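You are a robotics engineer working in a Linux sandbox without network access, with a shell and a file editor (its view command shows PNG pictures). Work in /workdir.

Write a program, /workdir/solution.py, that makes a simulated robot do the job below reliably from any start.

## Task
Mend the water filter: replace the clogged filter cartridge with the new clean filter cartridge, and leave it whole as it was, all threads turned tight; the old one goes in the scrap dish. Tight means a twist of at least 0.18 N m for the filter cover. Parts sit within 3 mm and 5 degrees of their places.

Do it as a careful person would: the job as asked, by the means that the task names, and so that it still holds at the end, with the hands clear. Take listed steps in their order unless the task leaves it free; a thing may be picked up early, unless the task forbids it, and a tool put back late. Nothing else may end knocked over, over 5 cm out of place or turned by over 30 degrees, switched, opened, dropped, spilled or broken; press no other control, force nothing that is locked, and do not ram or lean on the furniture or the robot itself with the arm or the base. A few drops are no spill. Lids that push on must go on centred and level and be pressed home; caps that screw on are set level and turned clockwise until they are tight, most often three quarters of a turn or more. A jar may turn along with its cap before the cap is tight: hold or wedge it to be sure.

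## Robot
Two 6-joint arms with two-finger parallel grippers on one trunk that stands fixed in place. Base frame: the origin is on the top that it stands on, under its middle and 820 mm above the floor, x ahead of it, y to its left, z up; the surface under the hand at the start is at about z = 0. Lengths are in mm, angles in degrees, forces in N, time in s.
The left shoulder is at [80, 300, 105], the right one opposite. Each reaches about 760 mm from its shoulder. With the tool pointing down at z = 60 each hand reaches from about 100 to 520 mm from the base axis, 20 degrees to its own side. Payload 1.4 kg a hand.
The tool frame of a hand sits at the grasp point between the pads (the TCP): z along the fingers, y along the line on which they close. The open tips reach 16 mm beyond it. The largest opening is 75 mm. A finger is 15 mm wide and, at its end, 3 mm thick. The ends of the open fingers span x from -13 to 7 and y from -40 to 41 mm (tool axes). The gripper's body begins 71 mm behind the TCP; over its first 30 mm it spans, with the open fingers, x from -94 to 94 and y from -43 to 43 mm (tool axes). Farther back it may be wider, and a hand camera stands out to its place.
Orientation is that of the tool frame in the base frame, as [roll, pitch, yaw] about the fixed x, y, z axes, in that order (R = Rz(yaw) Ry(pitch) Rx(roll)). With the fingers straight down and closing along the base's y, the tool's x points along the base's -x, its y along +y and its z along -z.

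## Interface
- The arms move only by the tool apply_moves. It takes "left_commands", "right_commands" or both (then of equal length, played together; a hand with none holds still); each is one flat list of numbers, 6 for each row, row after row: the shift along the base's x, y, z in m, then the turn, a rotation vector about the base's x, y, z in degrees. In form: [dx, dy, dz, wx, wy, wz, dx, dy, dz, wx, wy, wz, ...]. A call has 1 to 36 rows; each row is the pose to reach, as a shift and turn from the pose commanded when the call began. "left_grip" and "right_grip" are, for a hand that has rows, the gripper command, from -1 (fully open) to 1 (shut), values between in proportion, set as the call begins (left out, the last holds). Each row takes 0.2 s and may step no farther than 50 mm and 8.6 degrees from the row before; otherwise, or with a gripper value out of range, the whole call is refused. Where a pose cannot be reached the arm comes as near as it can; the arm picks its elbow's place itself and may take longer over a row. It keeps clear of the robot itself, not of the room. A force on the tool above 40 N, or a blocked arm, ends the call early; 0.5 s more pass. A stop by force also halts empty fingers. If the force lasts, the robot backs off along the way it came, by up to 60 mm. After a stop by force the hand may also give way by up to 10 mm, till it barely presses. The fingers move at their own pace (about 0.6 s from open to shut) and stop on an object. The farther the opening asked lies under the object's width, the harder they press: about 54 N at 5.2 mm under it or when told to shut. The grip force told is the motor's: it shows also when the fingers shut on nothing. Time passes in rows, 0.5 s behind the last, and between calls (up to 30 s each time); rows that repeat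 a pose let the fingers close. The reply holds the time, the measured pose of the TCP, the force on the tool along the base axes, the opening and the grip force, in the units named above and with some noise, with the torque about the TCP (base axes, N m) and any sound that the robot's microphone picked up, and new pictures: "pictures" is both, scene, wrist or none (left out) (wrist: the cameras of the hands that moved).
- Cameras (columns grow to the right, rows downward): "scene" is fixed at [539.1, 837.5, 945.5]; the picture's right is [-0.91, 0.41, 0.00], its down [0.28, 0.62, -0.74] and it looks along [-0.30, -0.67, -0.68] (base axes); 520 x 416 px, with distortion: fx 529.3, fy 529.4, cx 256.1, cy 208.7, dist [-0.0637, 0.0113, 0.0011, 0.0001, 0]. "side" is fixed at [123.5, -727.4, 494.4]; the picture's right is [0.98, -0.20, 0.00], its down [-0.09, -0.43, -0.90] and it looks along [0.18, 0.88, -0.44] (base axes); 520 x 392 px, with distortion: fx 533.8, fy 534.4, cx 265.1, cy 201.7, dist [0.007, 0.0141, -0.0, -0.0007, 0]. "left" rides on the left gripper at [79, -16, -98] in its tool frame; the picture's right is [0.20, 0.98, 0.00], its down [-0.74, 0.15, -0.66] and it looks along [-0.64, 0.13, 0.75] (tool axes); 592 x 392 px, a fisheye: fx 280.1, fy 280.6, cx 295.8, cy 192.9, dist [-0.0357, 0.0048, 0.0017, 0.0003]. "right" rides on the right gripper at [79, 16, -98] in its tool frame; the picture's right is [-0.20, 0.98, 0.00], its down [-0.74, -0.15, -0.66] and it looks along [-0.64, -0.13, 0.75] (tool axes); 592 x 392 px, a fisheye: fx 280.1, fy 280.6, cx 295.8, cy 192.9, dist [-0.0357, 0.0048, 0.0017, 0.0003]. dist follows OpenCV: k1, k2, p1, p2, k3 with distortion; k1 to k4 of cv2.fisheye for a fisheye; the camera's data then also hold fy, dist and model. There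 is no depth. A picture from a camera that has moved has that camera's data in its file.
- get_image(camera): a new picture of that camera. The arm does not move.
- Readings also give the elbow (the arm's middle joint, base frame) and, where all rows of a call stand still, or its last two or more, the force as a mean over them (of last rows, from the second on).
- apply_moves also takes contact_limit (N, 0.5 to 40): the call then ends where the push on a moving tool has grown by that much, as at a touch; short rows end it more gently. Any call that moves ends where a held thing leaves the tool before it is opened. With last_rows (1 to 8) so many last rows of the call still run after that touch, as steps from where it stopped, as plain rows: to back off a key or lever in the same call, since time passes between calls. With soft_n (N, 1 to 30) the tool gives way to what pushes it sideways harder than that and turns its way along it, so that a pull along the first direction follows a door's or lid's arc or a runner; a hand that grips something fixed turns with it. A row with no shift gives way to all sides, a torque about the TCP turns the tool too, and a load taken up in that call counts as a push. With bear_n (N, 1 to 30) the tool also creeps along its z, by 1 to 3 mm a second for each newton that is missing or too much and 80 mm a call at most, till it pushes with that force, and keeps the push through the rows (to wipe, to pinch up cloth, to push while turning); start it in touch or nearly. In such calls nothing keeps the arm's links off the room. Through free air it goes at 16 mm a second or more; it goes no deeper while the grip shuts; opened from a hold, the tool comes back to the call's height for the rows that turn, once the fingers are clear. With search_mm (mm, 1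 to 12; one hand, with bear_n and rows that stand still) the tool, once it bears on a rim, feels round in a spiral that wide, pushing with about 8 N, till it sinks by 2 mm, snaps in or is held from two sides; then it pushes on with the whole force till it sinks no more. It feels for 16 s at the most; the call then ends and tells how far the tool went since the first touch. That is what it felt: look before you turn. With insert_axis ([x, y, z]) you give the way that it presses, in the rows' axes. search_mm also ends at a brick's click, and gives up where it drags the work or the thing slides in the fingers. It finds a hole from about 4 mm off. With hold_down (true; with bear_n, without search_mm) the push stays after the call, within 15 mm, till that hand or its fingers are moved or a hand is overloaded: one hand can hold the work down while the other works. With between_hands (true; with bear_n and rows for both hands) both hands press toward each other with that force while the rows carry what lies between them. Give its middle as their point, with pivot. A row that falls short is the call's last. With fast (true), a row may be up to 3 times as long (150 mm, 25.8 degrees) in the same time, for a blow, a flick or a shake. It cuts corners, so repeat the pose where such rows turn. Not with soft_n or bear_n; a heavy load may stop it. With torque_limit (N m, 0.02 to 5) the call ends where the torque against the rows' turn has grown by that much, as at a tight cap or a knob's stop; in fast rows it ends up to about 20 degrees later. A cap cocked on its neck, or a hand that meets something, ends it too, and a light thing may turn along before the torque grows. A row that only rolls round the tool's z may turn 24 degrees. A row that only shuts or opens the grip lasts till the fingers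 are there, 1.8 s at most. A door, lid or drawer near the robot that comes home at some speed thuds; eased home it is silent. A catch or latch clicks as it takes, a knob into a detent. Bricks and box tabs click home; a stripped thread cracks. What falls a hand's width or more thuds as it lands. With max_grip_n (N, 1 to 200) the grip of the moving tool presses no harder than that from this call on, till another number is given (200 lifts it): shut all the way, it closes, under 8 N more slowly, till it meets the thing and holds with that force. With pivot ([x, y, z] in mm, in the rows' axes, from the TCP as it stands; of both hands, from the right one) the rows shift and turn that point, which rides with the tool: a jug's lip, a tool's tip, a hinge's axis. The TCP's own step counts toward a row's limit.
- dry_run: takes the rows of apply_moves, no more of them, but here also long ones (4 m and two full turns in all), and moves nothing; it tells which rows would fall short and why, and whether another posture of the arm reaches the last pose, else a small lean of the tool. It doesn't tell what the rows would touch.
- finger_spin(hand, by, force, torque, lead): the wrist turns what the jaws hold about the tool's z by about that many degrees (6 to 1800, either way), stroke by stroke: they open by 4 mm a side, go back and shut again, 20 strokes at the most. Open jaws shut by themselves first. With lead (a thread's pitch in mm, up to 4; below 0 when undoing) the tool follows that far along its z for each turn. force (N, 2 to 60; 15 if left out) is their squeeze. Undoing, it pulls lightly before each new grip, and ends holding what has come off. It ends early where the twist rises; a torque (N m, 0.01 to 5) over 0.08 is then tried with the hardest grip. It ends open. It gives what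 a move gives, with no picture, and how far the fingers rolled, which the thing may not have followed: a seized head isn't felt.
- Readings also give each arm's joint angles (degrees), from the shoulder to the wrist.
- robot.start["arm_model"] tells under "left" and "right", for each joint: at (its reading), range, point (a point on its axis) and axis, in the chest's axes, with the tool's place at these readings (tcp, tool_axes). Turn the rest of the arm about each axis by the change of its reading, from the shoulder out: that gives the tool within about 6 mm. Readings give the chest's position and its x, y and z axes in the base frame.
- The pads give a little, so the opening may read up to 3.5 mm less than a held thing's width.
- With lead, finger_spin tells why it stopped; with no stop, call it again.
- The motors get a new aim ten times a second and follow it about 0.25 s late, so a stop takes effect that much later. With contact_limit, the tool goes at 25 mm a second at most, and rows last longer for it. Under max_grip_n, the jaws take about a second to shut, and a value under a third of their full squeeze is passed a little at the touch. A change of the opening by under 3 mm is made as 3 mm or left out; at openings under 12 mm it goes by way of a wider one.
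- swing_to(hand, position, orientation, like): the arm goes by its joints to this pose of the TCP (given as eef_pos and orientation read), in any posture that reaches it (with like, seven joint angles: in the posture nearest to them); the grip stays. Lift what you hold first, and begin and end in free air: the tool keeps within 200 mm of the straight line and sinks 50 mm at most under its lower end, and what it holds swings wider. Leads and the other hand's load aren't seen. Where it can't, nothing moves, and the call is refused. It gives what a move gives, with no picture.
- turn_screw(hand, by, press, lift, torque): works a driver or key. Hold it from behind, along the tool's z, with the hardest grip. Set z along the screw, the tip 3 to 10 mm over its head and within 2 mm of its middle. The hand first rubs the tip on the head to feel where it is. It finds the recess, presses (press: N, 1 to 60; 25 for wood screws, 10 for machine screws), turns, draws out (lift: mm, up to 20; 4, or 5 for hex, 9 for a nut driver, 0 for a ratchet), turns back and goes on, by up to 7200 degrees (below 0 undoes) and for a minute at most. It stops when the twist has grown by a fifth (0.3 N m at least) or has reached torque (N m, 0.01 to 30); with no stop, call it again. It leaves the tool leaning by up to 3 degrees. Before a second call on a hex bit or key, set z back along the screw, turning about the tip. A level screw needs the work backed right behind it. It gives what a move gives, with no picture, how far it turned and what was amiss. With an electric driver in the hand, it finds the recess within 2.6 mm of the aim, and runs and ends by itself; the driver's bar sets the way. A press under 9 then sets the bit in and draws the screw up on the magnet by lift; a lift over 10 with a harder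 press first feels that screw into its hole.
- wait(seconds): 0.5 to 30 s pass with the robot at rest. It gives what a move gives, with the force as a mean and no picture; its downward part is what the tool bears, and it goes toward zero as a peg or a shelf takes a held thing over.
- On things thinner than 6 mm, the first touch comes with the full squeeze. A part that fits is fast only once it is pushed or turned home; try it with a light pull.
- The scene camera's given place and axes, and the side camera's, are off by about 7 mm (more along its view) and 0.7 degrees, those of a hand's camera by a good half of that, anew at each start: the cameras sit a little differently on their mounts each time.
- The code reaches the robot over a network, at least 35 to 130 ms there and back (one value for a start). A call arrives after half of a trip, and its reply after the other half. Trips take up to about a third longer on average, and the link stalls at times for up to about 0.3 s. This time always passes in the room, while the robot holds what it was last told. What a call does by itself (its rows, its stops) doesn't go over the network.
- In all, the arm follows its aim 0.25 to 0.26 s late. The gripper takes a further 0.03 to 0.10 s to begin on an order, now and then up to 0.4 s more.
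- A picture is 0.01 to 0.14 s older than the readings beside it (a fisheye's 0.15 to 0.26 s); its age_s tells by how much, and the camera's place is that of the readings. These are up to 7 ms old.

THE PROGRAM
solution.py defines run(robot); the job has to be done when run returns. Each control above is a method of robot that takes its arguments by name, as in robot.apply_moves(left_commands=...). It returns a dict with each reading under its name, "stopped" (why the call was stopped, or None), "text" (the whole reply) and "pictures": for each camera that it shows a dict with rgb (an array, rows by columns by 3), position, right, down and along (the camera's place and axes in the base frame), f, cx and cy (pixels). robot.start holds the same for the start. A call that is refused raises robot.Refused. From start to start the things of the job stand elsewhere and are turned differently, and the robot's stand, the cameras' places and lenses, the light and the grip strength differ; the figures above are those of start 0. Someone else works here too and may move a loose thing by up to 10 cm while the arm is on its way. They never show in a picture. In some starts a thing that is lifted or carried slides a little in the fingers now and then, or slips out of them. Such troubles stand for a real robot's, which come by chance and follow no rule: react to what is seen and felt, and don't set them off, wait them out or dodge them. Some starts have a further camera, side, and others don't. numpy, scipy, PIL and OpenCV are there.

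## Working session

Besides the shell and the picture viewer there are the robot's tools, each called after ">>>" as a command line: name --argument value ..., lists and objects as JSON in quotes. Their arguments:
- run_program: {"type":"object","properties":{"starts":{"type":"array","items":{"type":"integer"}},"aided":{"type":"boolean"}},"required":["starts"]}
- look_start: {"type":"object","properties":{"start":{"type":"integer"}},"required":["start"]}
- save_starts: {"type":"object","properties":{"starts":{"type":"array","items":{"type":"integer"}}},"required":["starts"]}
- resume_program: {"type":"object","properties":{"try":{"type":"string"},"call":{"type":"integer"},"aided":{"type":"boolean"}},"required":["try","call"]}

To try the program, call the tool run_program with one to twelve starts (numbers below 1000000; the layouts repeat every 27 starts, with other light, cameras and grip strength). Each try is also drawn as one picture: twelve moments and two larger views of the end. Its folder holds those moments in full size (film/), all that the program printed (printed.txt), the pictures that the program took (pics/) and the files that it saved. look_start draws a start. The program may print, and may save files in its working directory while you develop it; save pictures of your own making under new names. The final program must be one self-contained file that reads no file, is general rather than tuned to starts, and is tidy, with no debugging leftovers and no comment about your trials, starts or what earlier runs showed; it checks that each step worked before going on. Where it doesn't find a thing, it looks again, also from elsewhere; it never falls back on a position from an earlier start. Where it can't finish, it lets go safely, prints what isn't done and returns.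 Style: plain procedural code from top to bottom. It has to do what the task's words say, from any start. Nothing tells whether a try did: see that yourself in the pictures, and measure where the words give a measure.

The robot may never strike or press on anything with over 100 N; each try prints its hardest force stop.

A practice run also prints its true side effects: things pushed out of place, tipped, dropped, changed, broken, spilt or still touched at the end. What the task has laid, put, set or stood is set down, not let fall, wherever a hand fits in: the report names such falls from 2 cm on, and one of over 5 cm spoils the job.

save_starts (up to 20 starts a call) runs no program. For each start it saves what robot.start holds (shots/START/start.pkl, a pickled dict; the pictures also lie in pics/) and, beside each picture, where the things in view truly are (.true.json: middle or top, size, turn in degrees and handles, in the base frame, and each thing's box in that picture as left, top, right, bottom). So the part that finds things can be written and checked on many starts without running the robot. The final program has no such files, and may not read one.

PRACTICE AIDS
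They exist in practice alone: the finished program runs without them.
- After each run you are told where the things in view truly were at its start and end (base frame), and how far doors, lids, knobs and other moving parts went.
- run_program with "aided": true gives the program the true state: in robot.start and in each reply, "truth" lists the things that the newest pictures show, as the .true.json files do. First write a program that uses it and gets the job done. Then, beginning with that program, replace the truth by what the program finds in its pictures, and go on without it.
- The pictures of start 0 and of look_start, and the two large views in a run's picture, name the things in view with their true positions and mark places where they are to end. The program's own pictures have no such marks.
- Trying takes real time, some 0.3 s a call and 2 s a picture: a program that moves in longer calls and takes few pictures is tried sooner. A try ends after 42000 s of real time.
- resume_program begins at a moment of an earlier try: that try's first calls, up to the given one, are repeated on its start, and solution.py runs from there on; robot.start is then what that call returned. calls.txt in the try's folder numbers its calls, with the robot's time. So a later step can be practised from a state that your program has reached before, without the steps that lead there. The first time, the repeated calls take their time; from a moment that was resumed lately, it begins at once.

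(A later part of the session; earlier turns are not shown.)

View /workdir/tmp/m.png

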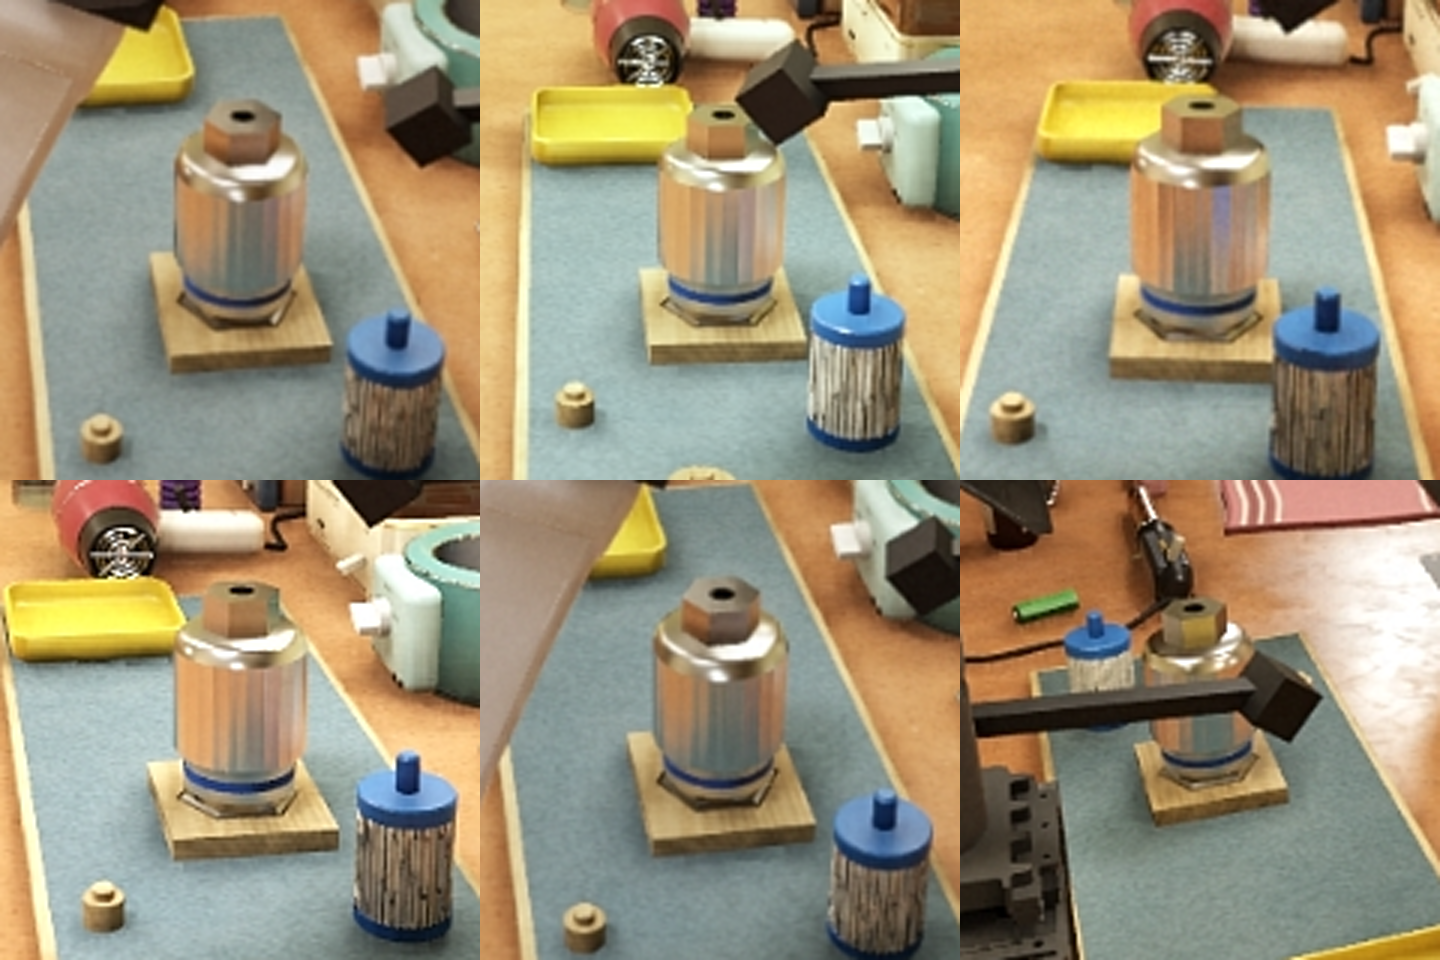

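View /workdir/tmp/m2.png

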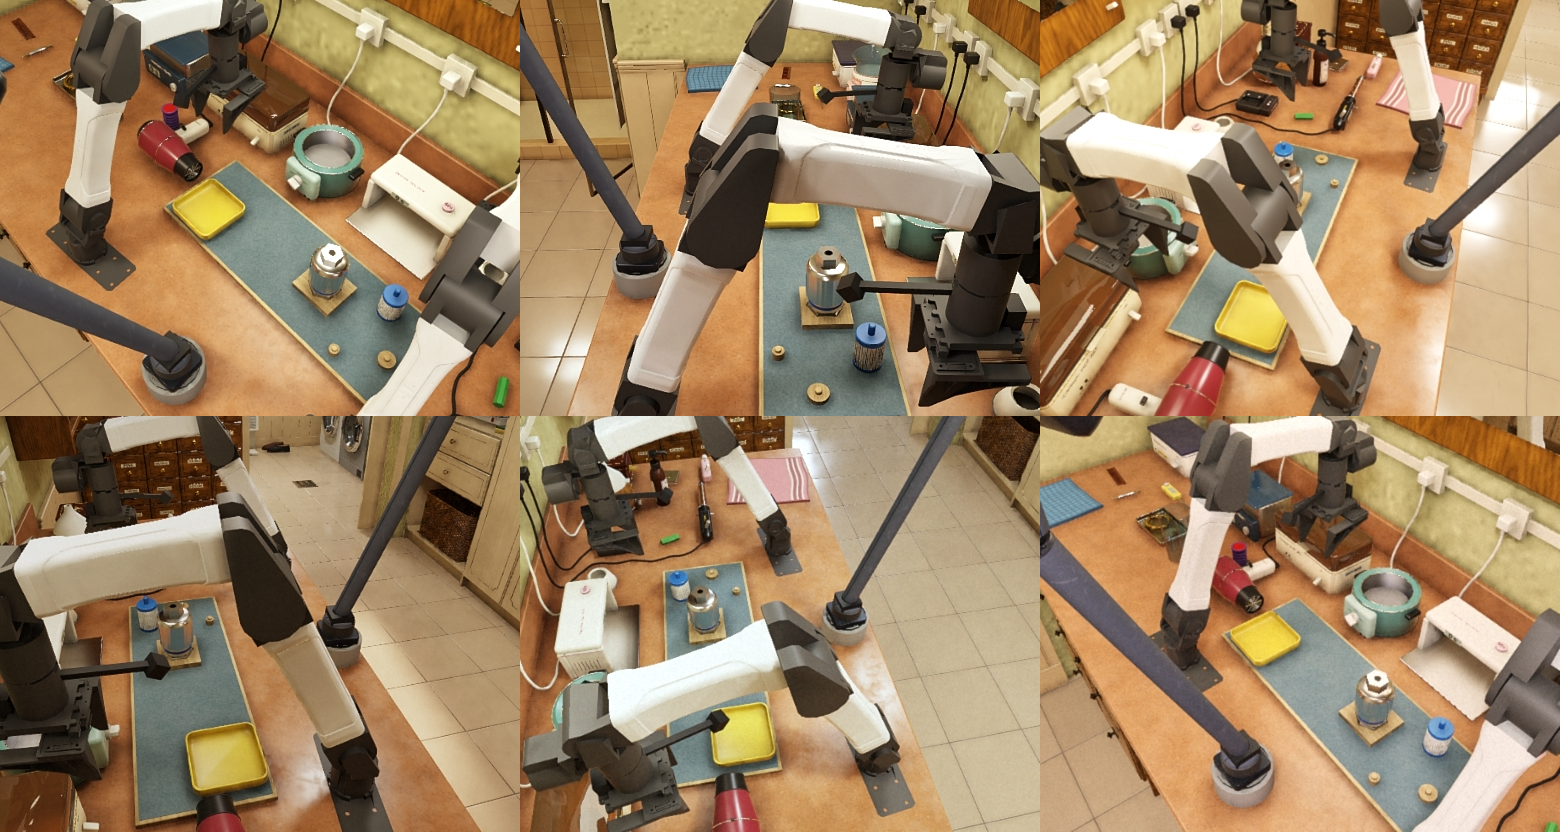

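```bash
cd /workdir; cat > lib0.py <<'E'
import numpy as np, cv2, pickle, json
from scipy.spatial.transform import Rotation as Rot

DOWN = np.diag([-1.0, 1.0, -1.0])
S = {}

def rz(a): return Rot.from_euler('z', a, degrees=True).as_matrix()
def rv(v): return Rot.from_rotvec(v, degrees=True).as_matrix()
def vec(R): return Rot.from_matrix(R).as_rotvec(degrees=True)
def pose(h, r=None):
    r = r or S['r']
    return np.array(r[h + '_eef_pos'], float), Rot.from_euler('xyz', r[h + '_orientation'], degrees=True).as_matrix()
def show(h, tag=''):
    r = S['r']
    print(tag, 't', r['t'], r[h + '_eef_pos'], r[h + '_orientation'], 'F', r[h + '_contact_force'], 'T', r[h + '_torque'], 'gap', r[h + '_finger_gap'], r[h + '_finger_force'], 'J', r[h + '_joint angles'], 'stop', r['stopped'])
def keep(r):
    S['r'] = r
    return r
def step(robot, h, d=(0, 0, 0), w=(0, 0, 0), mm=25, deg=7, hold=0, grip=None, **kw):
    d = np.array(d, float); w = np.array(w, float)
    n = int(min(36 - hold, max(1, np.ceil(np.linalg.norm(d) / mm), np.ceil(np.linalg.norm(w) / deg))))
    rows = [list(d * k / n / 1000) + list(w * k / n) for k in list(range(1, n + 1)) + [n] * hold]
    a = {h + '_commands': [float(x) for r in rows for x in r]}
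    if grip is not None: a[h + '_grip'] = grip
    return keep(robot.apply_moves(**a, **kw))
def goto(robot, h, p, R, n=2, **kw):
    for i in range(n):
        p0, R0 = pose(h)
        step(robot, h, np.array(p) - p0, vec(R @ R0.T), **kw)
        show(h, 'goto')
def snap(robot, cam, name):
    r = robot.get_image(camera=cam)
    pickle.dump({'pic': r['pictures'][cam], 'r': {k: v for k, v in S['r'].items() if k != 'pictures'}, 'g': {k: v for k, v in r.items() if k != 'pictures'}}, open(name + '.pkl', 'wb'))
    return r['pictures'][cam]
def truth(robot):
    return {t['name']: t for t in robot.start['truth']}
E
cat > e1.py <<'E'
def run(robot):
    keep(robot.start)
    print(type(robot.start['truth']), str(robot.start['truth'])[:300])
    h='right'
    c=np.array([303,-89,127.])
    step(robot,h,(0,0,100)); show(h)
    goto(robot,h,(280,-150,220),DOWN)
    print(S['r']['text'])
    snap(robot,h,'a')
    goto(robot,h,(303,-89,220),DOWN)
    snap(robot,h,'b')
    goto(robot,h,(303,-89,160),DOWN,n=3)
    snap(robot,h,'c')
    r=robot.get_image(camera='side')
    print(r.keys()); print(r['text'])
E
cat lib0.py e1.py > solution.py
```

```text
(no output)
```

>>> run_program --starts '[0]' --aided true

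```text
start 0: the program ran to its end; ended at 8 s after 12 calls; force stops 0; side effects: none; picture: runs/003_start0/film.png
truly, at the start (base frame, mm): clean filter cartridge middle [344.0, -200.0, 50.0], turned -95.0 degrees; filter cover middle [303.0, -89.0, 88.0], turned -95.0 degrees; filter scrap top [284.0, 186.0, 16.0], turned -95.0 degrees; hair dryer switch middle [391.0, 376.0, 48.0], turned to -0.0 degrees (shut 0.0, open 50.0); hair dryer middle [371.0, 344.0, 36.0], turned -95.0 degrees; roller heater switch middle [482.0, 244.0, 28.0], turned to -0.0 degrees (shut 0.0, open 50.0); curling wand cord middle [517.0, -347.0, 49.0]; roller heater lid middle [558.0, 313.0, 102.0], turned to -0.0 degrees (shut 0.0, open 95.0); hot roller middle [404.0, 432.0, 30.0], turned 85.0 degrees; toothbrush charger middle [531.0, -302.0, 17.0], turned -95.0 degrees; rechargeable cell middle [351.0, -418.0, 8.0], turned -75.0 degrees; nail lamp button middle [537.0, -177.0, 109.0], slid to -0.0 (shut 0.0, open 3.0); scrap dish middle [284.0, 186.0, 22.0], turned -95.0 degrees; roller heater middle [559.0, 313.0, 35.0], turned -95.0 degrees; sprung minus contact middle [474.0, -438.0, 24.0], slid to -0.0 (shut 0.0, open 4.0); battery charger middle [487.0, -439.0, 14.0], turned -95.0 degrees
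truly, at the end (base frame, mm): clean filter cartridge middle [344.0, -200.0, 50.0], turned -95.0 degrees; filter cover middle [303.0, -89.0, 88.0], turned -95.0 degrees; filter scrap top [284.0, 186.0, 16.0], turned -95.0 degrees; hair dryer switch middle [391.0, 376.0, 48.0], turned to -0.0 degrees (shut 0.0, open 50.0); hair dryer middle [371.0, 344.0, 36.0], turned -95.0 degrees; water filter housing middle [303.0, -89.0, 38.0], turned -95.0 degrees; roller heater switch middle [482.0, 244.0, 28.0], turned to -0.0 degrees (shut 0.0, open 50.0); roller heater lid middle [558.0, 313.0, 102.0], turned to -0.0 degrees (shut 0.0, open 95.0); hot roller middle [404.0, 432.0, 30.0], turned 85.0 degrees; water filter work board middle [305.0, -16.0, 15.0], turned -95.0 degrees; scrap dish middle [284.0, 186.0, 22.0], turned -95.0 degrees; roller heater middle [559.0, 313.0, 35.0], turned -95.0 degrees; wax heat dial middle [442.0, 97.0, 40.0], turned to 0.0 degrees (shut 0.0, open 140.0); wax warmer middle [530.0, 90.0, 38.0], turned -95.0 degrees; cleaner start button middle [485.0, 515.0, 25.0], slid to -0.0 (shut 0.0, open 3.0); nail lamp button middle [537.0, -177.0, 109.0], slid to -0.0 (shut 0.0, open 3.0)
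truly, parts that move: hair dryer switch turns from 0 (shut) to 50 (open) degrees: -0 at the start, -0 to -0 on the way, -0 at the end; roller heater switch turns from 0 (shut) to 50 (open) degrees: -0 at the start, -0 to -0 on the way, -0 at the end; roller heater lid turns from 0 (shut) to 95 (open) degrees: -0 at the start, -0 to -0 on the way, -0 at the end; nail lamp button slides from 0 (shut) to 3 (open) mm: -0 at the start, -0 to -0 on the way, -0 at the end; sprung minus contact slides from 0 (shut) to 4 (open) mm: -0 at the start, -0 to -0 on the way, -0 at the end; wax heat dial turns from 0 (shut) to 140 (open) degrees: 0 at the start, 0 to 0 on the way, 0 at the end; curling wand switch turns from 0 (shut) to 50 (open) degrees: -0 at the start, -0 to -0 on the way, -0 at the end; cleaner start button slides from 0 (shut) to 3 (open) mm: -0 at the start, -0 to -0 on the way, -0 at the end
50.0], 'size': [42.0, 42.0, 76.0], 'yaw': -95.0, 'tilt': 0, 'foot_top_z': [12.0, 88.0]}, {'name': 'filter cover', 'centre': [303.0, -89.0, 88.0], 'size': [64.0, 64.0, 78.0], 'yaw': -95.0, 'tilt': 0, 'foot_top_z': [49.0, 127.0]}, {'name': 
 t 1.0 [398.7, -293.0, 147.8] [179.1, -0.3, 179.8] F [-4.3, 0.0, -1.5] T [-0.02, -0.02, 0.01] gap 75.0 0.0 J [0.7, 26.0, 0.0, 67.4, 86.9, 89.1, 0.8] stop None
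goto t 1.9 [379.3, -267.7, 156.7] [179.1, -0.4, -179.3] F [3.2, 0.2, 2.8] T [0.02, -0.07, 0.0] gap 75.0 0.0 J [4.8, 21.8, 0.0, 71.3, 87.2, 89.1, 4.1] stop None
goto t 2.8 [371.5, -259.8, 158.9] [179.1, -0.5, -179.9] F [4.4, -1.0, 2.2] T [0.04, -0.06, 0.02] gap 75.0 0.0 J [6.0, 20.2, 0.0, 73.0, 87.1, 89.1, 5.9] stop None
t: 2.8
left_eef_pos: [398.5, 292.7, 112.2]
left_orientation: [-179.3, -0.4, -179.7]
left_contact_force: [0.5, 0.3, 0.2]
left_torque: [0.04, 0.01, -0.01]
left_finger_gap: 75.0
left_finger_force: 0.0
left_joint angles: [0.8, 25.1, 0.0, 76.9, 78.4, 89.3, 1.0]
left_elbow: [192.1, 298.0, 344.1]
right_eef_pos: [371.5, -259.8, 158.9]
right_orientation: [179.1, -0.5, -179.9]
right_contact_force: [4.4, -1.0, 2.2]
right_torque: [0.04, -0.06, 0.02]
right_finger_gap: 75.0
right_finger_force: 0.0
right_joint angles: [6.0, 20.2, 0.0, 73.0, 87.1, 89.1, 5.9]
right_elbow: [171.0, -288.2, 353.0]
right hand out of reach, approached as far as the arm can: row 1 (row 1: joint 4 at its end (1 is at the shoulder); short by 12.0 mm and 0.0 degrees)
right joints allow a turn about the tool's z of: [110.0, -130.0]
chest position: [0.1, 0.1, 105.0]
chest axes: [[1.0, 0.0, 0.0], [0.0, 1.0, 0.0], [0.0, 0.0, 1.0]]
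goto t 3.6 [368.4, -247.5, 161.5] [179.1, -0.1, -179.7] F [4.9, 0.0, 0.8] T [0.03, -0.05, 0.09] gap 75.0 0.0 J [8.1, 19.6, 0.0, 73.2, 87.2, 89.0, 7.8] stop None
goto t 4.4 [364.0, -238.0, 163.1] [179.0, -0.1, -179.8] F [4.0, 0.0, 1.5] T [0.01, -0.04, 0.03] gap 75.0 0.0 J [9.7, 18.9, 0.0, 73.8, 87.2, 89.0, 9.5] stop None
goto t 6.5 [294.3, -91.4, 167.1] [179.4, 0.3, -179.5] F [-2.5, -2.4, -2.0] T [0.0, -0.05, 0.06] gap 75.0 0.0 J [36.8, 17.3, 0.0, 75.0, 87.2, 89.7, 36.2] stop None
goto t 7.2 [301.2, -88.3, 158.5] [-179.4, -0.4, 179.5] F [-3.0, -3.0, -1.9] T [0.04, 0.01, 0.07] gap 75.0 0.0 J [36.6, 19.8, 0.0, 73.7, 87.2, 90.2, 37.1] stop None
goto t 8.0 [302.3, -88.4, 159.3] [-179.6, -0.2, 179.5] F [-3.4, -1.4, -2.8] T [0.02, -0.01, -0.01] gap 75.0 0.1 J [36.5, 19.8, 0.0, 73.5, 87.1, 90.2, 37.0] stop None
dict_keys(['stopped', 'text', 'taken', 'truth', 'pictures'])
taken
```

```bash
cd /workdir; ls -R runs/003_start0 | head -40; cat runs/003_start0/calls.txt; cat > v.py <<'E'
import sys,pickle,numpy as np,cv2
from PIL import Image
# usage: v.py scale cols files...
sc=float(sys.argv[1]); cols=int(sys.argv[2]); L=[]
for f in sys.argv[3:]:
    box=None
    if ':' in f: f,b=f.split(':'); box=[int(x) for x in b.split(',')]
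    im=pickle.load(open(f,'rb'))['pic']['rgb'] if f.endswith('pkl') else np.array(Image.open(f).convert('RGB'))
    if box: im=im[box[1]:box[3],box[0]:box[2]]
    L.append(cv2.resize(im,None,fx=sc,fy=sc,interpolation=cv2.INTER_CUBIC if sc>1 else cv2.INTER_AREA))
H=max(l.shape[0] for l in L); W=max(l.shape[1] for l in L)
L=[np.pad(l,((0,H-l.shape[0]),(0,W-l.shape[1]),(0,0))) for l in L]
while len(L)%cols: L.append(L[0]*0)
Image.fromarray(np.vstack([np.hstack(L[i:i+cols]) for i in range(0,len(L),cols)])).save('tmp/v.png')
E
python3 v.py 1.3 2 runs/003_start0/{a,b,c}.pkl
```

```text
runs/003_start0:
a.pkl
b.pkl
c.pkl
calls.txt
film
film.png
pics
printed.txt
solution.py

runs/003_start0/film:
00_0s.png
01_0s.png
02_0s.png
03_6s.png
04_6s.png
05_6s.png
06_6s.png
07_6s.png
08_6s.png
09_8s.png
10_8s.png
11_8s.png

runs/003_start0/pics:
000_left.json
000_left.png
000_right.json
000_right.png
000_scene.json
000_scene.png
000_side.json
000_side.png
004_right.json
004_right.png
007_right.json
007_right.png
012_right.json
012_right.png
1 1.0 s apply_moves
2 1.9 s apply_moves
3 2.8 s apply_moves
4 2.9 s get_image
5 3.6 s apply_moves
6 4.4 s apply_moves
7 4.5 s get_image
8 6.5 s apply_moves
9 7.2 s apply_moves
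10 8.0 s apply_moves
11 8.1 s get_image
12 8.1 s get_image
```

View /workdir/tmp/v.png

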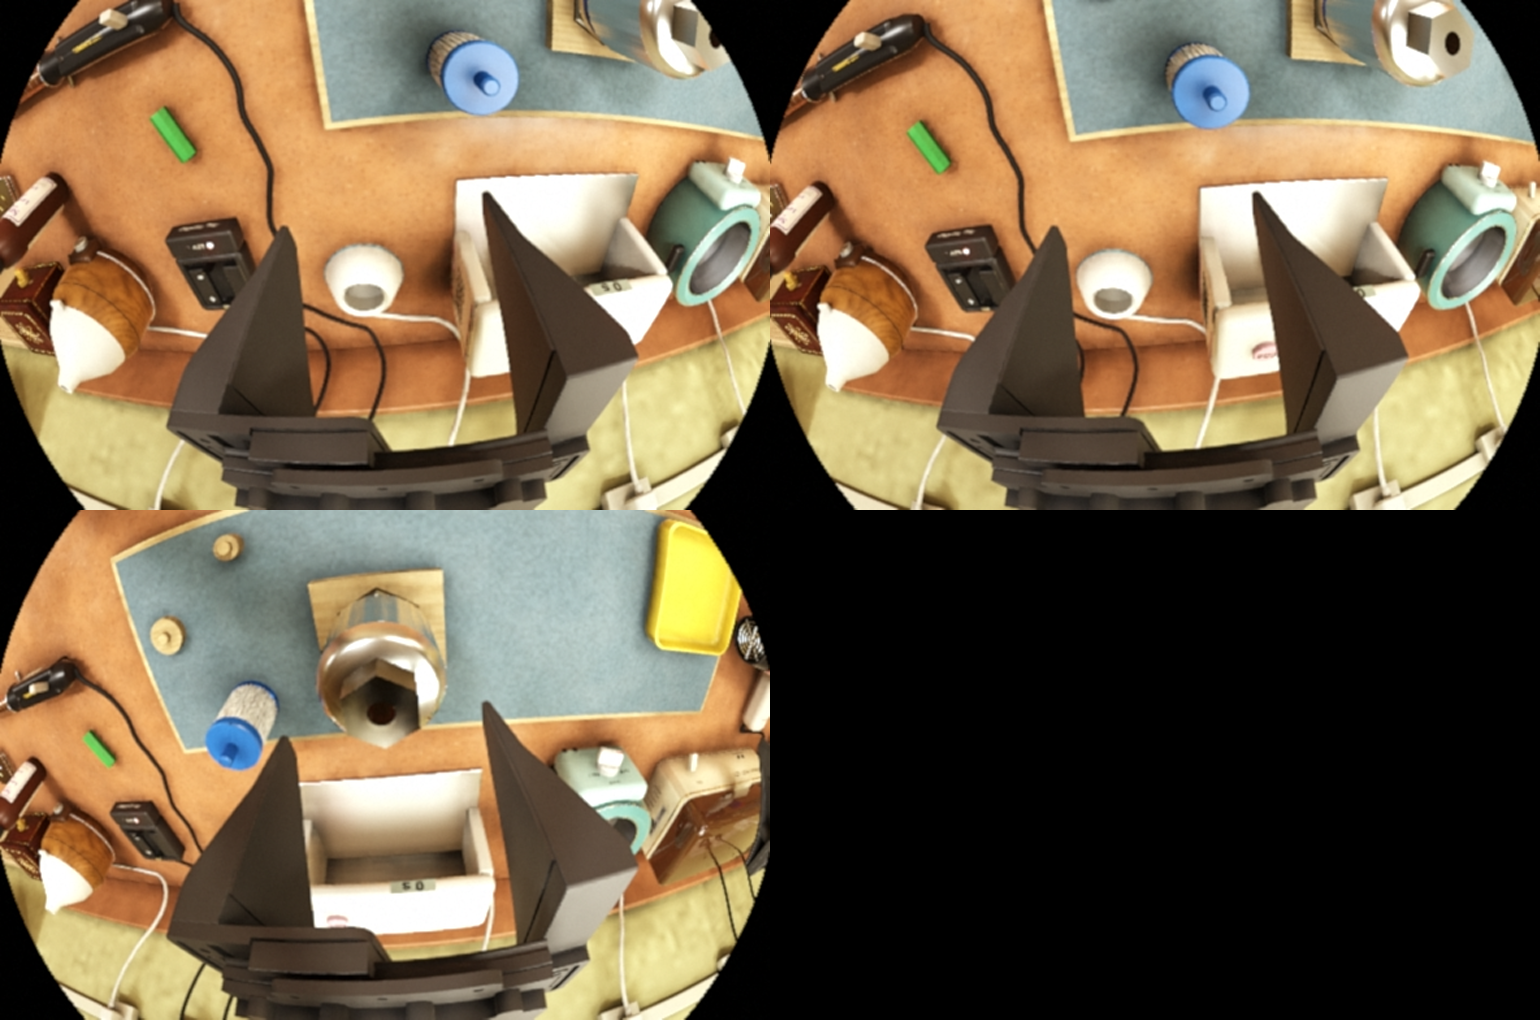

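```bash
cd /workdir; cat > kin.py <<'E'
import pickle,numpy as np
from scipy.spatial.transform import Rotation as Rot
from scipy.optimize import least_squares
d=pickle.load(open('/workdir/shots/0/start.pkl','rb'))
M=d['arm_model']; CH=np.array(d['chest position'])
DOWN=np.diag([-1.,1,-1])
def rz(a): return Rot.from_euler('z',a,degrees=True).as_matrix()
def ry(a): return Rot.from_euler('y',a,degrees=True).as_matrix()
def fk(h,q):
    m=M[h]; p=np.array(m['tcp']); R=np.array(m['tool_axes']).T
    for i in reversed(range(7)):
        if i==2: continue
        a=np.array(m['axis'][i]); a/=np.linalg.norm(a)
        Q=Rot.from_rotvec(a*np.radians(q[i]-m['at'][i])).as_matrix(); o=np.array(m['point'][i])
        p=o+Q@(p-o); R=Q@R
    return p+CH,R
def ik(h,p,R,q0=None):
    m=M[h]; idx=[0,1,3,4,5,6]; q=np.array(m['at'] if q0 is None else q0,float)
    def f(x):
        q[idx]=x; P,Q=fk(h,q); return np.r_[P-p,200*Rot.from_matrix(Q@R.T).as_rotvec()]
    s=least_squares(f,q[idx].copy()); q[idx]=s.x
    return q.copy(),np.linalg.norm(s.fun)
if __name__=='__main__':
    print(fk('right',[36.5, 19.8, 0.0, 73.5, 87.1, 90.2, 37.0]))
    for r in [150,200,250,300,350,400,450]:
        out=[]
        for t in [0,3,6,10,15,20,30]:
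            for z in range(60,400,2):
                q,e=ik('right',np.array([60+r,-300,z]),ry(-t)@DOWN)
                if q[4]>87: break
            out.append(z)
        print(r,out)
E
python3 kin.py
cat > e1.py <<'E'
def run(robot):
    keep(robot.start)
    h='right'
    goto(robot,h,(303,-89,160),rz(0)@DOWN,n=1)
    goto(robot,h,(303,-89,160),rz(-5)@DOWN,n=1)
    snap(robot,h,'a')
    goto(robot,h,(303,-89,138),rz(-5)@DOWN,n=2,mm=10)
    snap(robot,h,'b');snap(robot,'side','bs');snap(robot,'scene','bc')
E
cat lib0.py e1.py > solution.py
```

```text
(array([302.49013254, -88.33520901, 159.08082137]), array([[-0.99995881,  0.00874375, -0.00339288],
       [ 0.00876018,  0.99995621, -0.0068419 ],
       [ 0.00337613, -0.0067956 , -0.99997445]]))
150 [166, 174, 182, 194, 208, 226, 262]
200 [176, 186, 196, 210, 228, 246, 288]
250 [176, 188, 200, 216, 236, 256, 302]
300 [166, 180, 192, 212, 234, 258, 304]
350 [144, 160, 176, 198, 222, 248, 298]
400 [110, 128, 148, 172, 200, 228, 282]
450 [60, 76, 100, 128, 162, 194, 252]
```

>>> resume_program --try "003_start0" --call 10 --aided true

```text
start 0: the program ran to its end; ended at 12 s after 8 calls; force stops 0; side effects: none; picture: runs/004_start0/film.png
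truly, at the start (base frame, mm): clean filter cartridge middle [344.0, -200.0, 50.0], turned -95.0 degrees; filter cover middle [303.0, -89.0, 88.0], turned -95.0 degrees; filter scrap top [284.0, 186.0, 16.0], turned -95.0 degrees; hair dryer switch middle [391.0, 376.0, 48.0], turned to -0.0 degrees (shut 0.0, open 50.0); hair dryer middle [371.0, 344.0, 36.0], turned -95.0 degrees; roller heater switch middle [482.0, 244.0, 28.0], turned to -0.0 degrees (shut 0.0, open 50.0); curling wand cord middle [517.0, -347.0, 49.0]; roller heater lid middle [558.0, 313.0, 102.0], turned to -0.0 degrees (shut 0.0, open 95.0); hot roller middle [404.0, 432.0, 30.0], turned 85.0 degrees; toothbrush charger middle [531.0, -302.0, 17.0], turned -95.0 degrees; rechargeable cell middle [351.0, -418.0, 8.0], turned -75.0 degrees; nail lamp button middle [537.0, -177.0, 109.0], slid to -0.0 (shut 0.0, open 3.0); scrap dish middle [284.0, 186.0, 22.0], turned -95.0 degrees; roller heater middle [559.0, 313.0, 35.0], turned -95.0 degrees; sprung minus contact middle [474.0, -438.0, 24.0], slid to -0.0 (shut 0.0, open 4.0); battery charger middle [487.0, -439.0, 14.0], turned -95.0 degrees
truly, at the end (base frame, mm): clean filter cartridge middle [344.0, -200.0, 50.0], turned -95.0 degrees; filter cover middle [303.0, -89.0, 88.0], turned -95.0 degrees; filter scrap top [284.0, 186.0, 16.0], turned -95.0 degrees; hair dryer switch middle [391.0, 376.0, 48.0], turned to -0.0 degrees (shut 0.0, open 50.0); water filter housing middle [303.0, -89.0, 38.0], turned -95.0 degrees; hair dryer middle [371.0, 344.0, 36.0], turned -95.0 degrees; roller heater switch middle [482.0, 244.0, 28.0], turned to -0.0 degrees (shut 0.0, open 50.0); water filter work board middle [305.0, -16.0, 15.0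], turned -95.0 degrees; roller heater lid middle [558.0, 313.0, 102.0], turned to -0.0 degrees (shut 0.0, open 95.0); hot roller middle [404.0, 432.0, 30.0], turned 85.0 degrees; scrap dish middle [284.0, 186.0, 22.0], turned -95.0 degrees; roller heater middle [559.0, 313.0, 35.0], turned -95.0 degrees; wax heat dial middle [442.0, 97.0, 40.0], turned to 0.0 degrees (shut 0.0, open 140.0); wax warmer middle [530.0, 90.0, 38.0], turned -95.0 degrees; nail lamp button middle [537.0, -177.0, 109.0], slid to -0.0 (shut 0.0, open 3.0); cleaner start button middle [485.0, 515.0, 25.0], slid to -0.0 (shut 0.0, open 3.0)
truly, parts that move: hair dryer switch turns from 0 (shut) to 50 (open) degrees: -0 at the start, -0 to -0 on the way, -0 at the end; roller heater switch turns from 0 (shut) to 50 (open) degrees: -0 at the start, -0 to -0 on the way, -0 at the end; roller heater lid turns from 0 (shut) to 95 (open) degrees: -0 at the start, -0 to -0 on the way, -0 at the end; nail lamp button slides from 0 (shut) to 3 (open) mm: -0 at the start, -0 to -0 on the way, -0 at the end; sprung minus contact slides from 0 (shut) to 4 (open) mm: -0 at the start, -0 to -0 on the way, -0 at the end; wax heat dial turns from 0 (shut) to 140 (open) degrees: 0 at the start, 0 to 0 on the way, 0 at the end; curling wand switch turns from 0 (shut) to 50 (open) degrees: -0 at the start, -0 to -0 on the way, -0 at the end; cleaner start button slides from 0 (shut) to 3 (open) mm: -0 at the start, -0 to -0 on the way, -0 at the end
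goto t 8.8 [302.9, -89.0, 159.4] [-179.7, -0.2, 179.8] F [-1.7, -0.7, -1.2] T [-0.02, 0.03, 0.0] gap 75.0 0.1 J [36.4, 19.8, 0.0, 73.5, 87.1, 90.2, 36.7] stop None
goto t 9.5 [305.4, -89.7, 159.6] [-179.8, -0.1, 176.9] F [0.8, 0.3, 0.8] T [0.0, 0.03, 0.02] gap 75.0 0.1 J [35.8, 19.7, 0.0, 73.5, 87.0, 90.1, 38.9] stop None
goto t 10.8 [305.0, -87.5, 134.9] [-179.2, -0.7, 174.3] F [3.4, 3.3, 2.1] T [-0.02, 0.04, 0.01] gap 75.0 0.1 J [35.8, 19.6, 0.0, 79.4, 82.0, 90.1, 41.5] stop None
goto t 11.5 [304.0, -88.3, 139.2] [179.8, 0.4, 174.2] F [2.9, 2.3, 2.2] T [-0.05, 0.01, -0.01] gap 75.0 0.0 J [35.8, 18.1, 0.0, 80.3, 81.2, 90.1, 41.6] stop None
```

```bash
cd /workdir; R=runs/004_start0; python3 v.py 2.2 2 $R/a.pkl:140,0,460,260 $R/b.pkl:140,0,460,260 $R/bs.pkl:160,110,480,370 $R/bc.pkl:40,60,360,320; python3 -c "
import pickle
g=pickle.load(open('$R/b.pkl','rb'))
for t in g['g']['truth']:
    if 'filter' in t['name']: print(t)
"
```

```text
{'name': 'clean filter cartridge', 'centre': [344.0, -200.0, 50.0], 'size': [42.0, 42.0, 76.0], 'yaw': -95.0, 'tilt': 0, 'foot_top_z': [12.0, 88.0]}
{'name': 'filter cover', 'centre': [303.0, -89.0, 88.0], 'size': [64.0, 64.0, 78.0], 'yaw': -95.0, 'tilt': 0, 'foot_top_z': [49.0, 127.0]}
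{'name': 'filter scrap', 'top': [284.0, 186.0, 16.0], 'size': [104.0, 104.0], 'yaw': -95.0}
{'name': 'water filter housing', 'centre': [303.0, -89.0, 38.0], 'size': [54.0, 58.0, 52.0], 'yaw': -95.0, 'tilt': 0, 'foot_top_z': [12.0, 64.0]}
{'name': 'water filter work board', 'centre': [305.0, -16.0, 15.0], 'size': [550.0, 200.0, 29.0], 'yaw': -95.0, 'tilt': 0, 'foot_top_z': [0.0, 29.0]}
```

View /workdir/tmp/v.png

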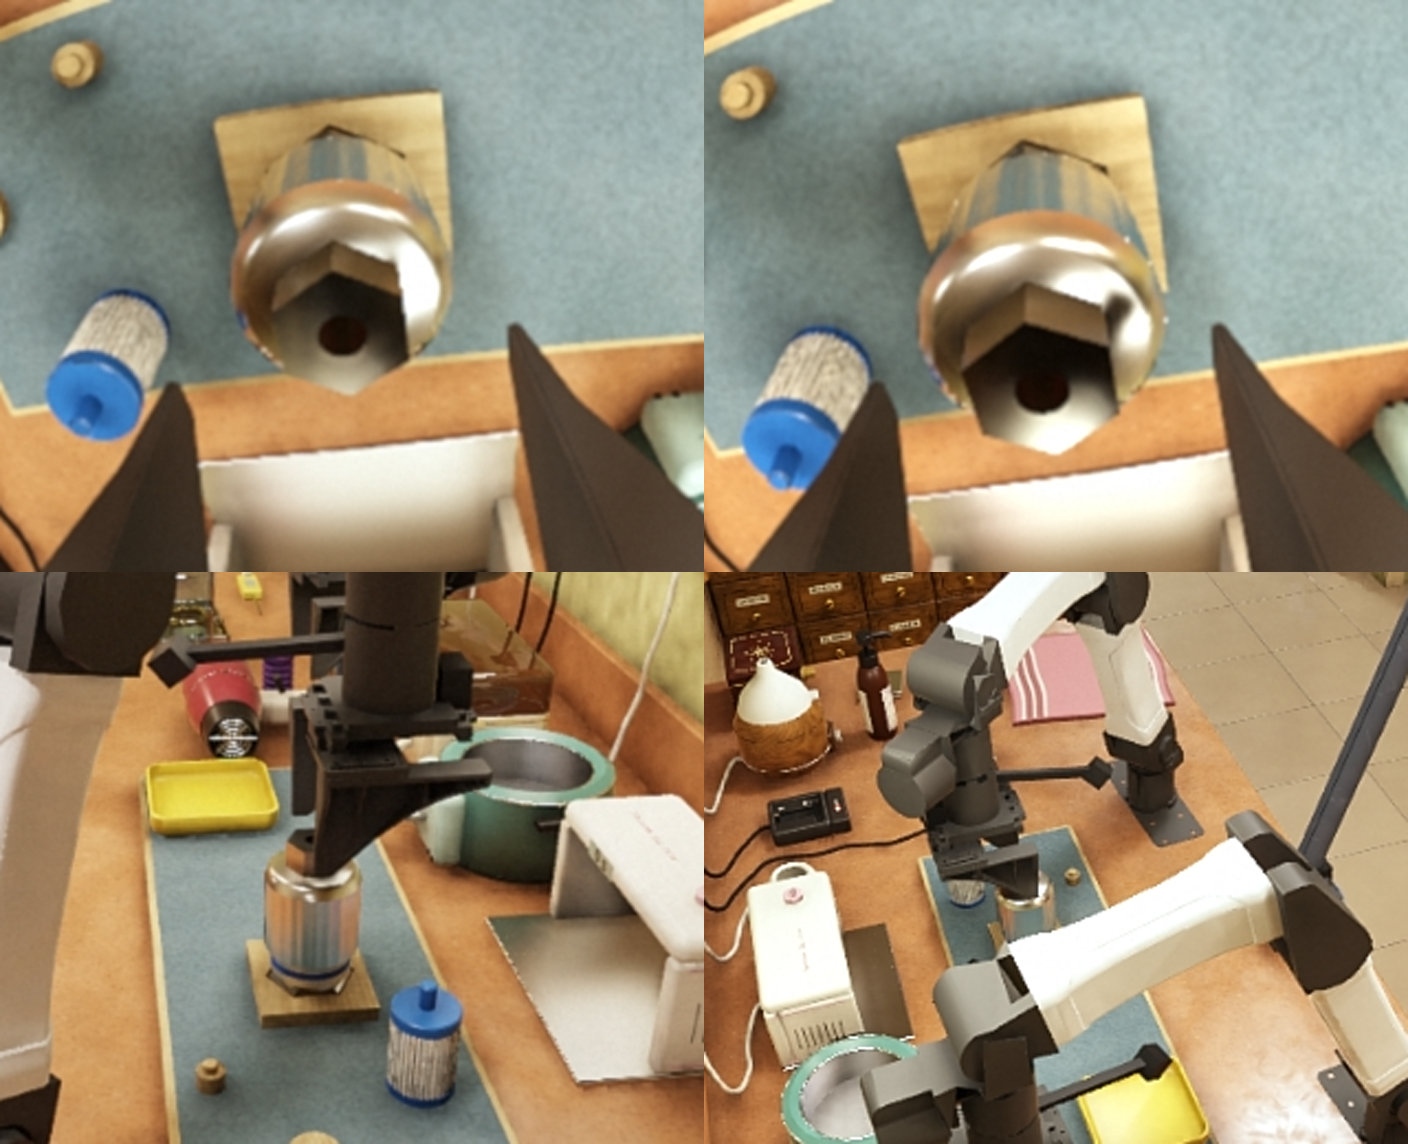

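```bash
cd /workdir; cat >> lib0.py <<'E'
def tr(r, names=('filter cover','clogged filter cartridge','clean filter cartridge','water filter housing')):
    for t in r.get('truth', []):
        if ('filter' in t['name'] or 'cartridge' in t['name']) and 'scrap' not in t['name'] and 'board' not in t['name']:
            print('   TRUE', t['name'], t.get('centre'), t.get('size'), 'yaw', t.get('yaw'), 'tilt', t.get('tilt'), t.get('foot_top_z'))
def extra(r):
    for l in r['text'].split('\n'):
        if not l.startswith(('left_', 'right_', 'chest', 't:')): print('   TXT', l)
def look(robot, cam, name):
    r = robot.get_image(camera=cam)
    pickle.dump({'pic': r['pictures'][cam], 'r': {k: v for k, v in S['r'].items() if k != 'pictures'}, 'g': {k: v for k, v in r.items() if k != 'pictures'}}, open(name + '.pkl', 'wb'))
    tr(r)
E
cat > e1.py <<'E'
def run(robot):
    keep(robot.start)
    h='right'
    goto(robot,h,(303,-88,126),rz(-5)@DOWN,n=1,mm=10)
    step(robot,h,grip=1,hold=4); show(h,'shut')
    look(robot,h,'a')
    for i in range(3):
        keep(robot.finger_spin(hand=h,by=-240,force=40,lead=-2)); show(h,'spin'); extra(S['r'])
        look(robot,'side','s%d'%i)
    look(robot,h,'b')
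E
cat lib0.py e1.py > solution.py
```

```text
(no output)
```

>>> resume_program --try "004_start0" --call 15 --aided true

```text
start 0: the program ran to its end; ended at 182 s after 10 calls; force stops 0; side effects: none; picture: runs/005_start0/film.png
truly, at the start (base frame, mm): clean filter cartridge middle [344.0, -200.0, 50.0], turned -95.0 degrees; filter cover middle [303.0, -89.0, 88.0], turned -95.0 degrees; filter scrap top [284.0, 186.0, 16.0], turned -95.0 degrees; hair dryer switch middle [391.0, 376.0, 48.0], turned to -0.0 degrees (shut 0.0, open 50.0); hair dryer middle [371.0, 344.0, 36.0], turned -95.0 degrees; roller heater switch middle [482.0, 244.0, 28.0], turned to -0.0 degrees (shut 0.0, open 50.0); curling wand cord middle [517.0, -347.0, 49.0]; roller heater lid middle [558.0, 313.0, 102.0], turned to -0.0 degrees (shut 0.0, open 95.0); hot roller middle [404.0, 432.0, 30.0], turned 85.0 degrees; toothbrush charger middle [531.0, -302.0, 17.0], turned -95.0 degrees; rechargeable cell middle [351.0, -418.0, 8.0], turned -75.0 degrees; nail lamp button middle [537.0, -177.0, 109.0], slid to -0.0 (shut 0.0, open 3.0); scrap dish middle [284.0, 186.0, 22.0], turned -95.0 degrees; roller heater middle [559.0, 313.0, 35.0], turned -95.0 degrees; sprung minus contact middle [474.0, -438.0, 24.0], slid to -0.0 (shut 0.0, open 4.0); battery charger middle [487.0, -439.0, 14.0], turned -95.0 degrees
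truly, at the end (base frame, mm): clean filter cartridge middle [344.0, -201.0, 50.0], turned -95.0 degrees; filter cover middle [303.0, -88.0, 94.0], turned -133.0 degrees; filter scrap top [284.0, 186.0, 16.0], turned -95.0 degrees; water filter housing middle [303.0, -88.0, 38.0], turned -93.0 degrees; hair dryer switch middle [391.0, 376.0, 48.0], turned to -0.0 degrees (shut 0.0, open 50.0); hair dryer middle [371.0, 344.0, 36.0], turned -95.0 degrees; roller heater switch middle [482.0, 244.0, 28.0], turned to -0.0 degrees (shut 0.0, open 50.0); water filter work board middle [305.0, -16.0, 15.0], turned -95.0 degrees; roller heater lid middle [558.0, 313.0, 102.0], turned to -0.0 degrees (shut 0.0, open 95.0); hot roller middle [404.0, 432.0, 30.0], turned 85.0 degrees; scrap dish middle [284.0, 186.0, 22.0], turned -95.0 degrees; roller heater middle [559.0, 313.0, 35.0], turned -95.0 degrees; wax heat dial middle [442.0, 97.0, 40.0], turned to 0.0 degrees (shut 0.0, open 140.0); nail lamp button middle [537.0, -177.0, 109.0], slid to -0.0 (shut 0.0, open 3.0); wax warmer middle [530.0, 90.0, 38.0], turned -95.0 degrees; nail lamp middle [522.0, -120.0, 53.0], turned -95.0 degrees
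truly, parts that move: hair dryer switch turns from 0 (shut) to 50 (open) degrees: -0 at the start, -0 to -0 on the way, -0 at the end; roller heater switch turns from 0 (shut) to 50 (open) degrees: -0 at the start, -0 to -0 on the way, -0 at the end; roller heater lid turns from 0 (shut) to 95 (open) degrees: -0 at the start, -0 to -0 on the way, -0 at the end; nail lamp button slides from 0 (shut) to 3 (open) mm: -0 at the start, -0 to -0 on the way, -0 at the end; sprung minus contact slides from 0 (shut) to 4 (open) mm: -0 at the start, -0 to -0 on the way, -0 at the end; wax heat dial turns from 0 (shut) to 140 (open) degrees: 0 at the start, 0 to 0 on the way, 0 at the end; cleaner start button slides from 0 (shut) to 3 (open) mm: -0 at the start, -0 to -0 on the way, -0 at the end
goto t 12.5 [302.5, -88.6, 126.9] [179.9, 0.2, 174.4] F [2.5, 2.4, 2.3] T [-0.01, 0.02, -0.05] gap 75.0 0.0 J [35.9, 17.7, 0.0, 83.6, 78.4, 90.1, 41.6] stop None
shut t 14.5 [303.2, -88.6, 126.1] [179.9, 0.4, 174.4] F [3.2, 1.1, 0.3] T [0.01, 0.06, -0.02] gap 31.7 53.9 J [35.9, 17.7, 0.0, 83.8, 78.2, 90.2, 41.5] stop None
   TRUE clean filter cartridge [344.0, -200.0, 50.0] [42.0, 42.0, 76.0] yaw -95.0 tilt 0 [12.0, 88.0]
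   TRUE filter cover [304.0, -89.0, 88.0] [64.0, 64.0, 78.0] yaw -95.0 tilt 0 [49.0, 127.0]
   TRUE water filter housing [304.0, -89.0, 38.0] [54.0, 58.0, 52.0] yaw -95.0 tilt 0 [12.0, 64.0]
spin t 86.1 [304.3, -91.0, 129.1] [180.0, 1.6, -116.0] F [-0.1, 0.1, -0.5] T [-0.02, 0.01, 0.05] gap 75.0 0.1 J [43.1, 18.6, 0.0, 81.7, 78.3, 89.4, -20.9] stop None
   TXT fingers rolled: -240.0
   TXT strokes: 5
   TRUE clean filter cartridge [344.0, -201.0, 50.0] [42.0, 42.0, 76.0] yaw -95.0 tilt 0 [12.0, 88.0]
   TRUE filter cover [304.0, -89.0, 90.0] [64.0, 64.0, 78.0] yaw 142.0 tilt 0 [51.0, 129.0]
   TRUE water filter housing [304.0, -89.0, 38.0] [54.0, 58.0, 52.0] yaw -93.0 tilt 0 [12.0, 64.0]
spin t 108.1 [305.9, -89.3, 132.9] [179.0, 1.8, -63.8] F [-0.3, -0.4, -0.2] T [0.0, 0.03, 0.04] gap 53.8 0.1 J [46.8, 14.7, 0.0, 85.9, 79.8, 87.9, -69.4] stop None
   TXT fingers rolled: -240.0
   TXT strokes: 2
   TRUE clean filter cartridge [344.0, -201.0, 50.0] [42.0, 42.0, 76.0] yaw -95.0 tilt 0 [12.0, 88.0]
   TRUE filter cover [303.0, -88.0, 92.0] [64.0, 64.0, 78.0] yaw 28.0 tilt 0 [53.0, 131.0]
   TRUE water filter housing [303.0, -88.0, 38.0] [54.0, 58.0, 52.0] yaw -93.0 tilt 0 [12.0, 64.0]
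spin t 182.2 [308.8, -90.2, 120.3] [179.8, 1.5, -16.4] F [0.5, -0.2, 0.9] T [-0.02, 0.0, 0.0] gap 75.0 0.1 J [46.4, 7.6, 0.0, 97.3, 76.0, 88.8, -117.2] stop None
   TXT fingers rolled: -202.0
   TXT strokes: 3
   TRUE clean filter cartridge [344.0, -201.0, 50.0] [42.0, 42.0, 76.0] yaw -95.0 tilt 0 [12.0, 88.0]
   TRUE filter cover [303.0, -88.0, 94.0] [64.0, 64.0, 78.0] yaw -133.0 tilt 0 [55.0, 133.0]
   TRUE water filter housing [303.0, -88.0, 38.0] [54.0, 58.0, 52.0] yaw -93.0 tilt 0 [12.0, 64.0]
   TRUE clean filter cartridge [344.0, -201.0, 50.0] [42.0, 42.0, 76.0] yaw -95.0 tilt 0 [12.0, 88.0]
   TRUE filter cover [303.0, -88.0, 94.0] [64.0, 64.0, 78.0] yaw -133.0 tilt 0 [55.0, 133.0]
   TRUE water filter housing [303.0, -88.0, 38.0] [54.0, 58.0, 52.0] yaw -93.0 tilt 0 [12.0, 64.0]
```

```bash
cd /workdir; cat > e1.py <<'E'
def run(robot):
    keep(robot.start)
    h='right'
    z=127
    for i in range(7):
        step(robot,h,grip=-0.6,hold=2)
        goto(robot,h,(303,-88,z),rz(-65)@DOWN,n=2,mm=10,deg=8)
        step(robot,h,grip=1,hold=3); show(h,'shut')
        step(robot,h,(0,0,0.75),(0,0,90),deg=8); show(h,'turn')
        step(robot,h,(0,0,0.75),(0,0,90),deg=8); show(h,'turn')
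        look(robot,'side','s%d'%i)
        z+=1.5
    look(robot,h,'b')
E
sed -i "s/if ('filter' in t\['name'\] or/if 'clean' not in t['name'] and ('filter' in t['name'] or/; s/'J', r\[h + '_joint angles'\], //" lib0.py
cat lib0.py e1.py > solution.py
```

```text
(no output)
```

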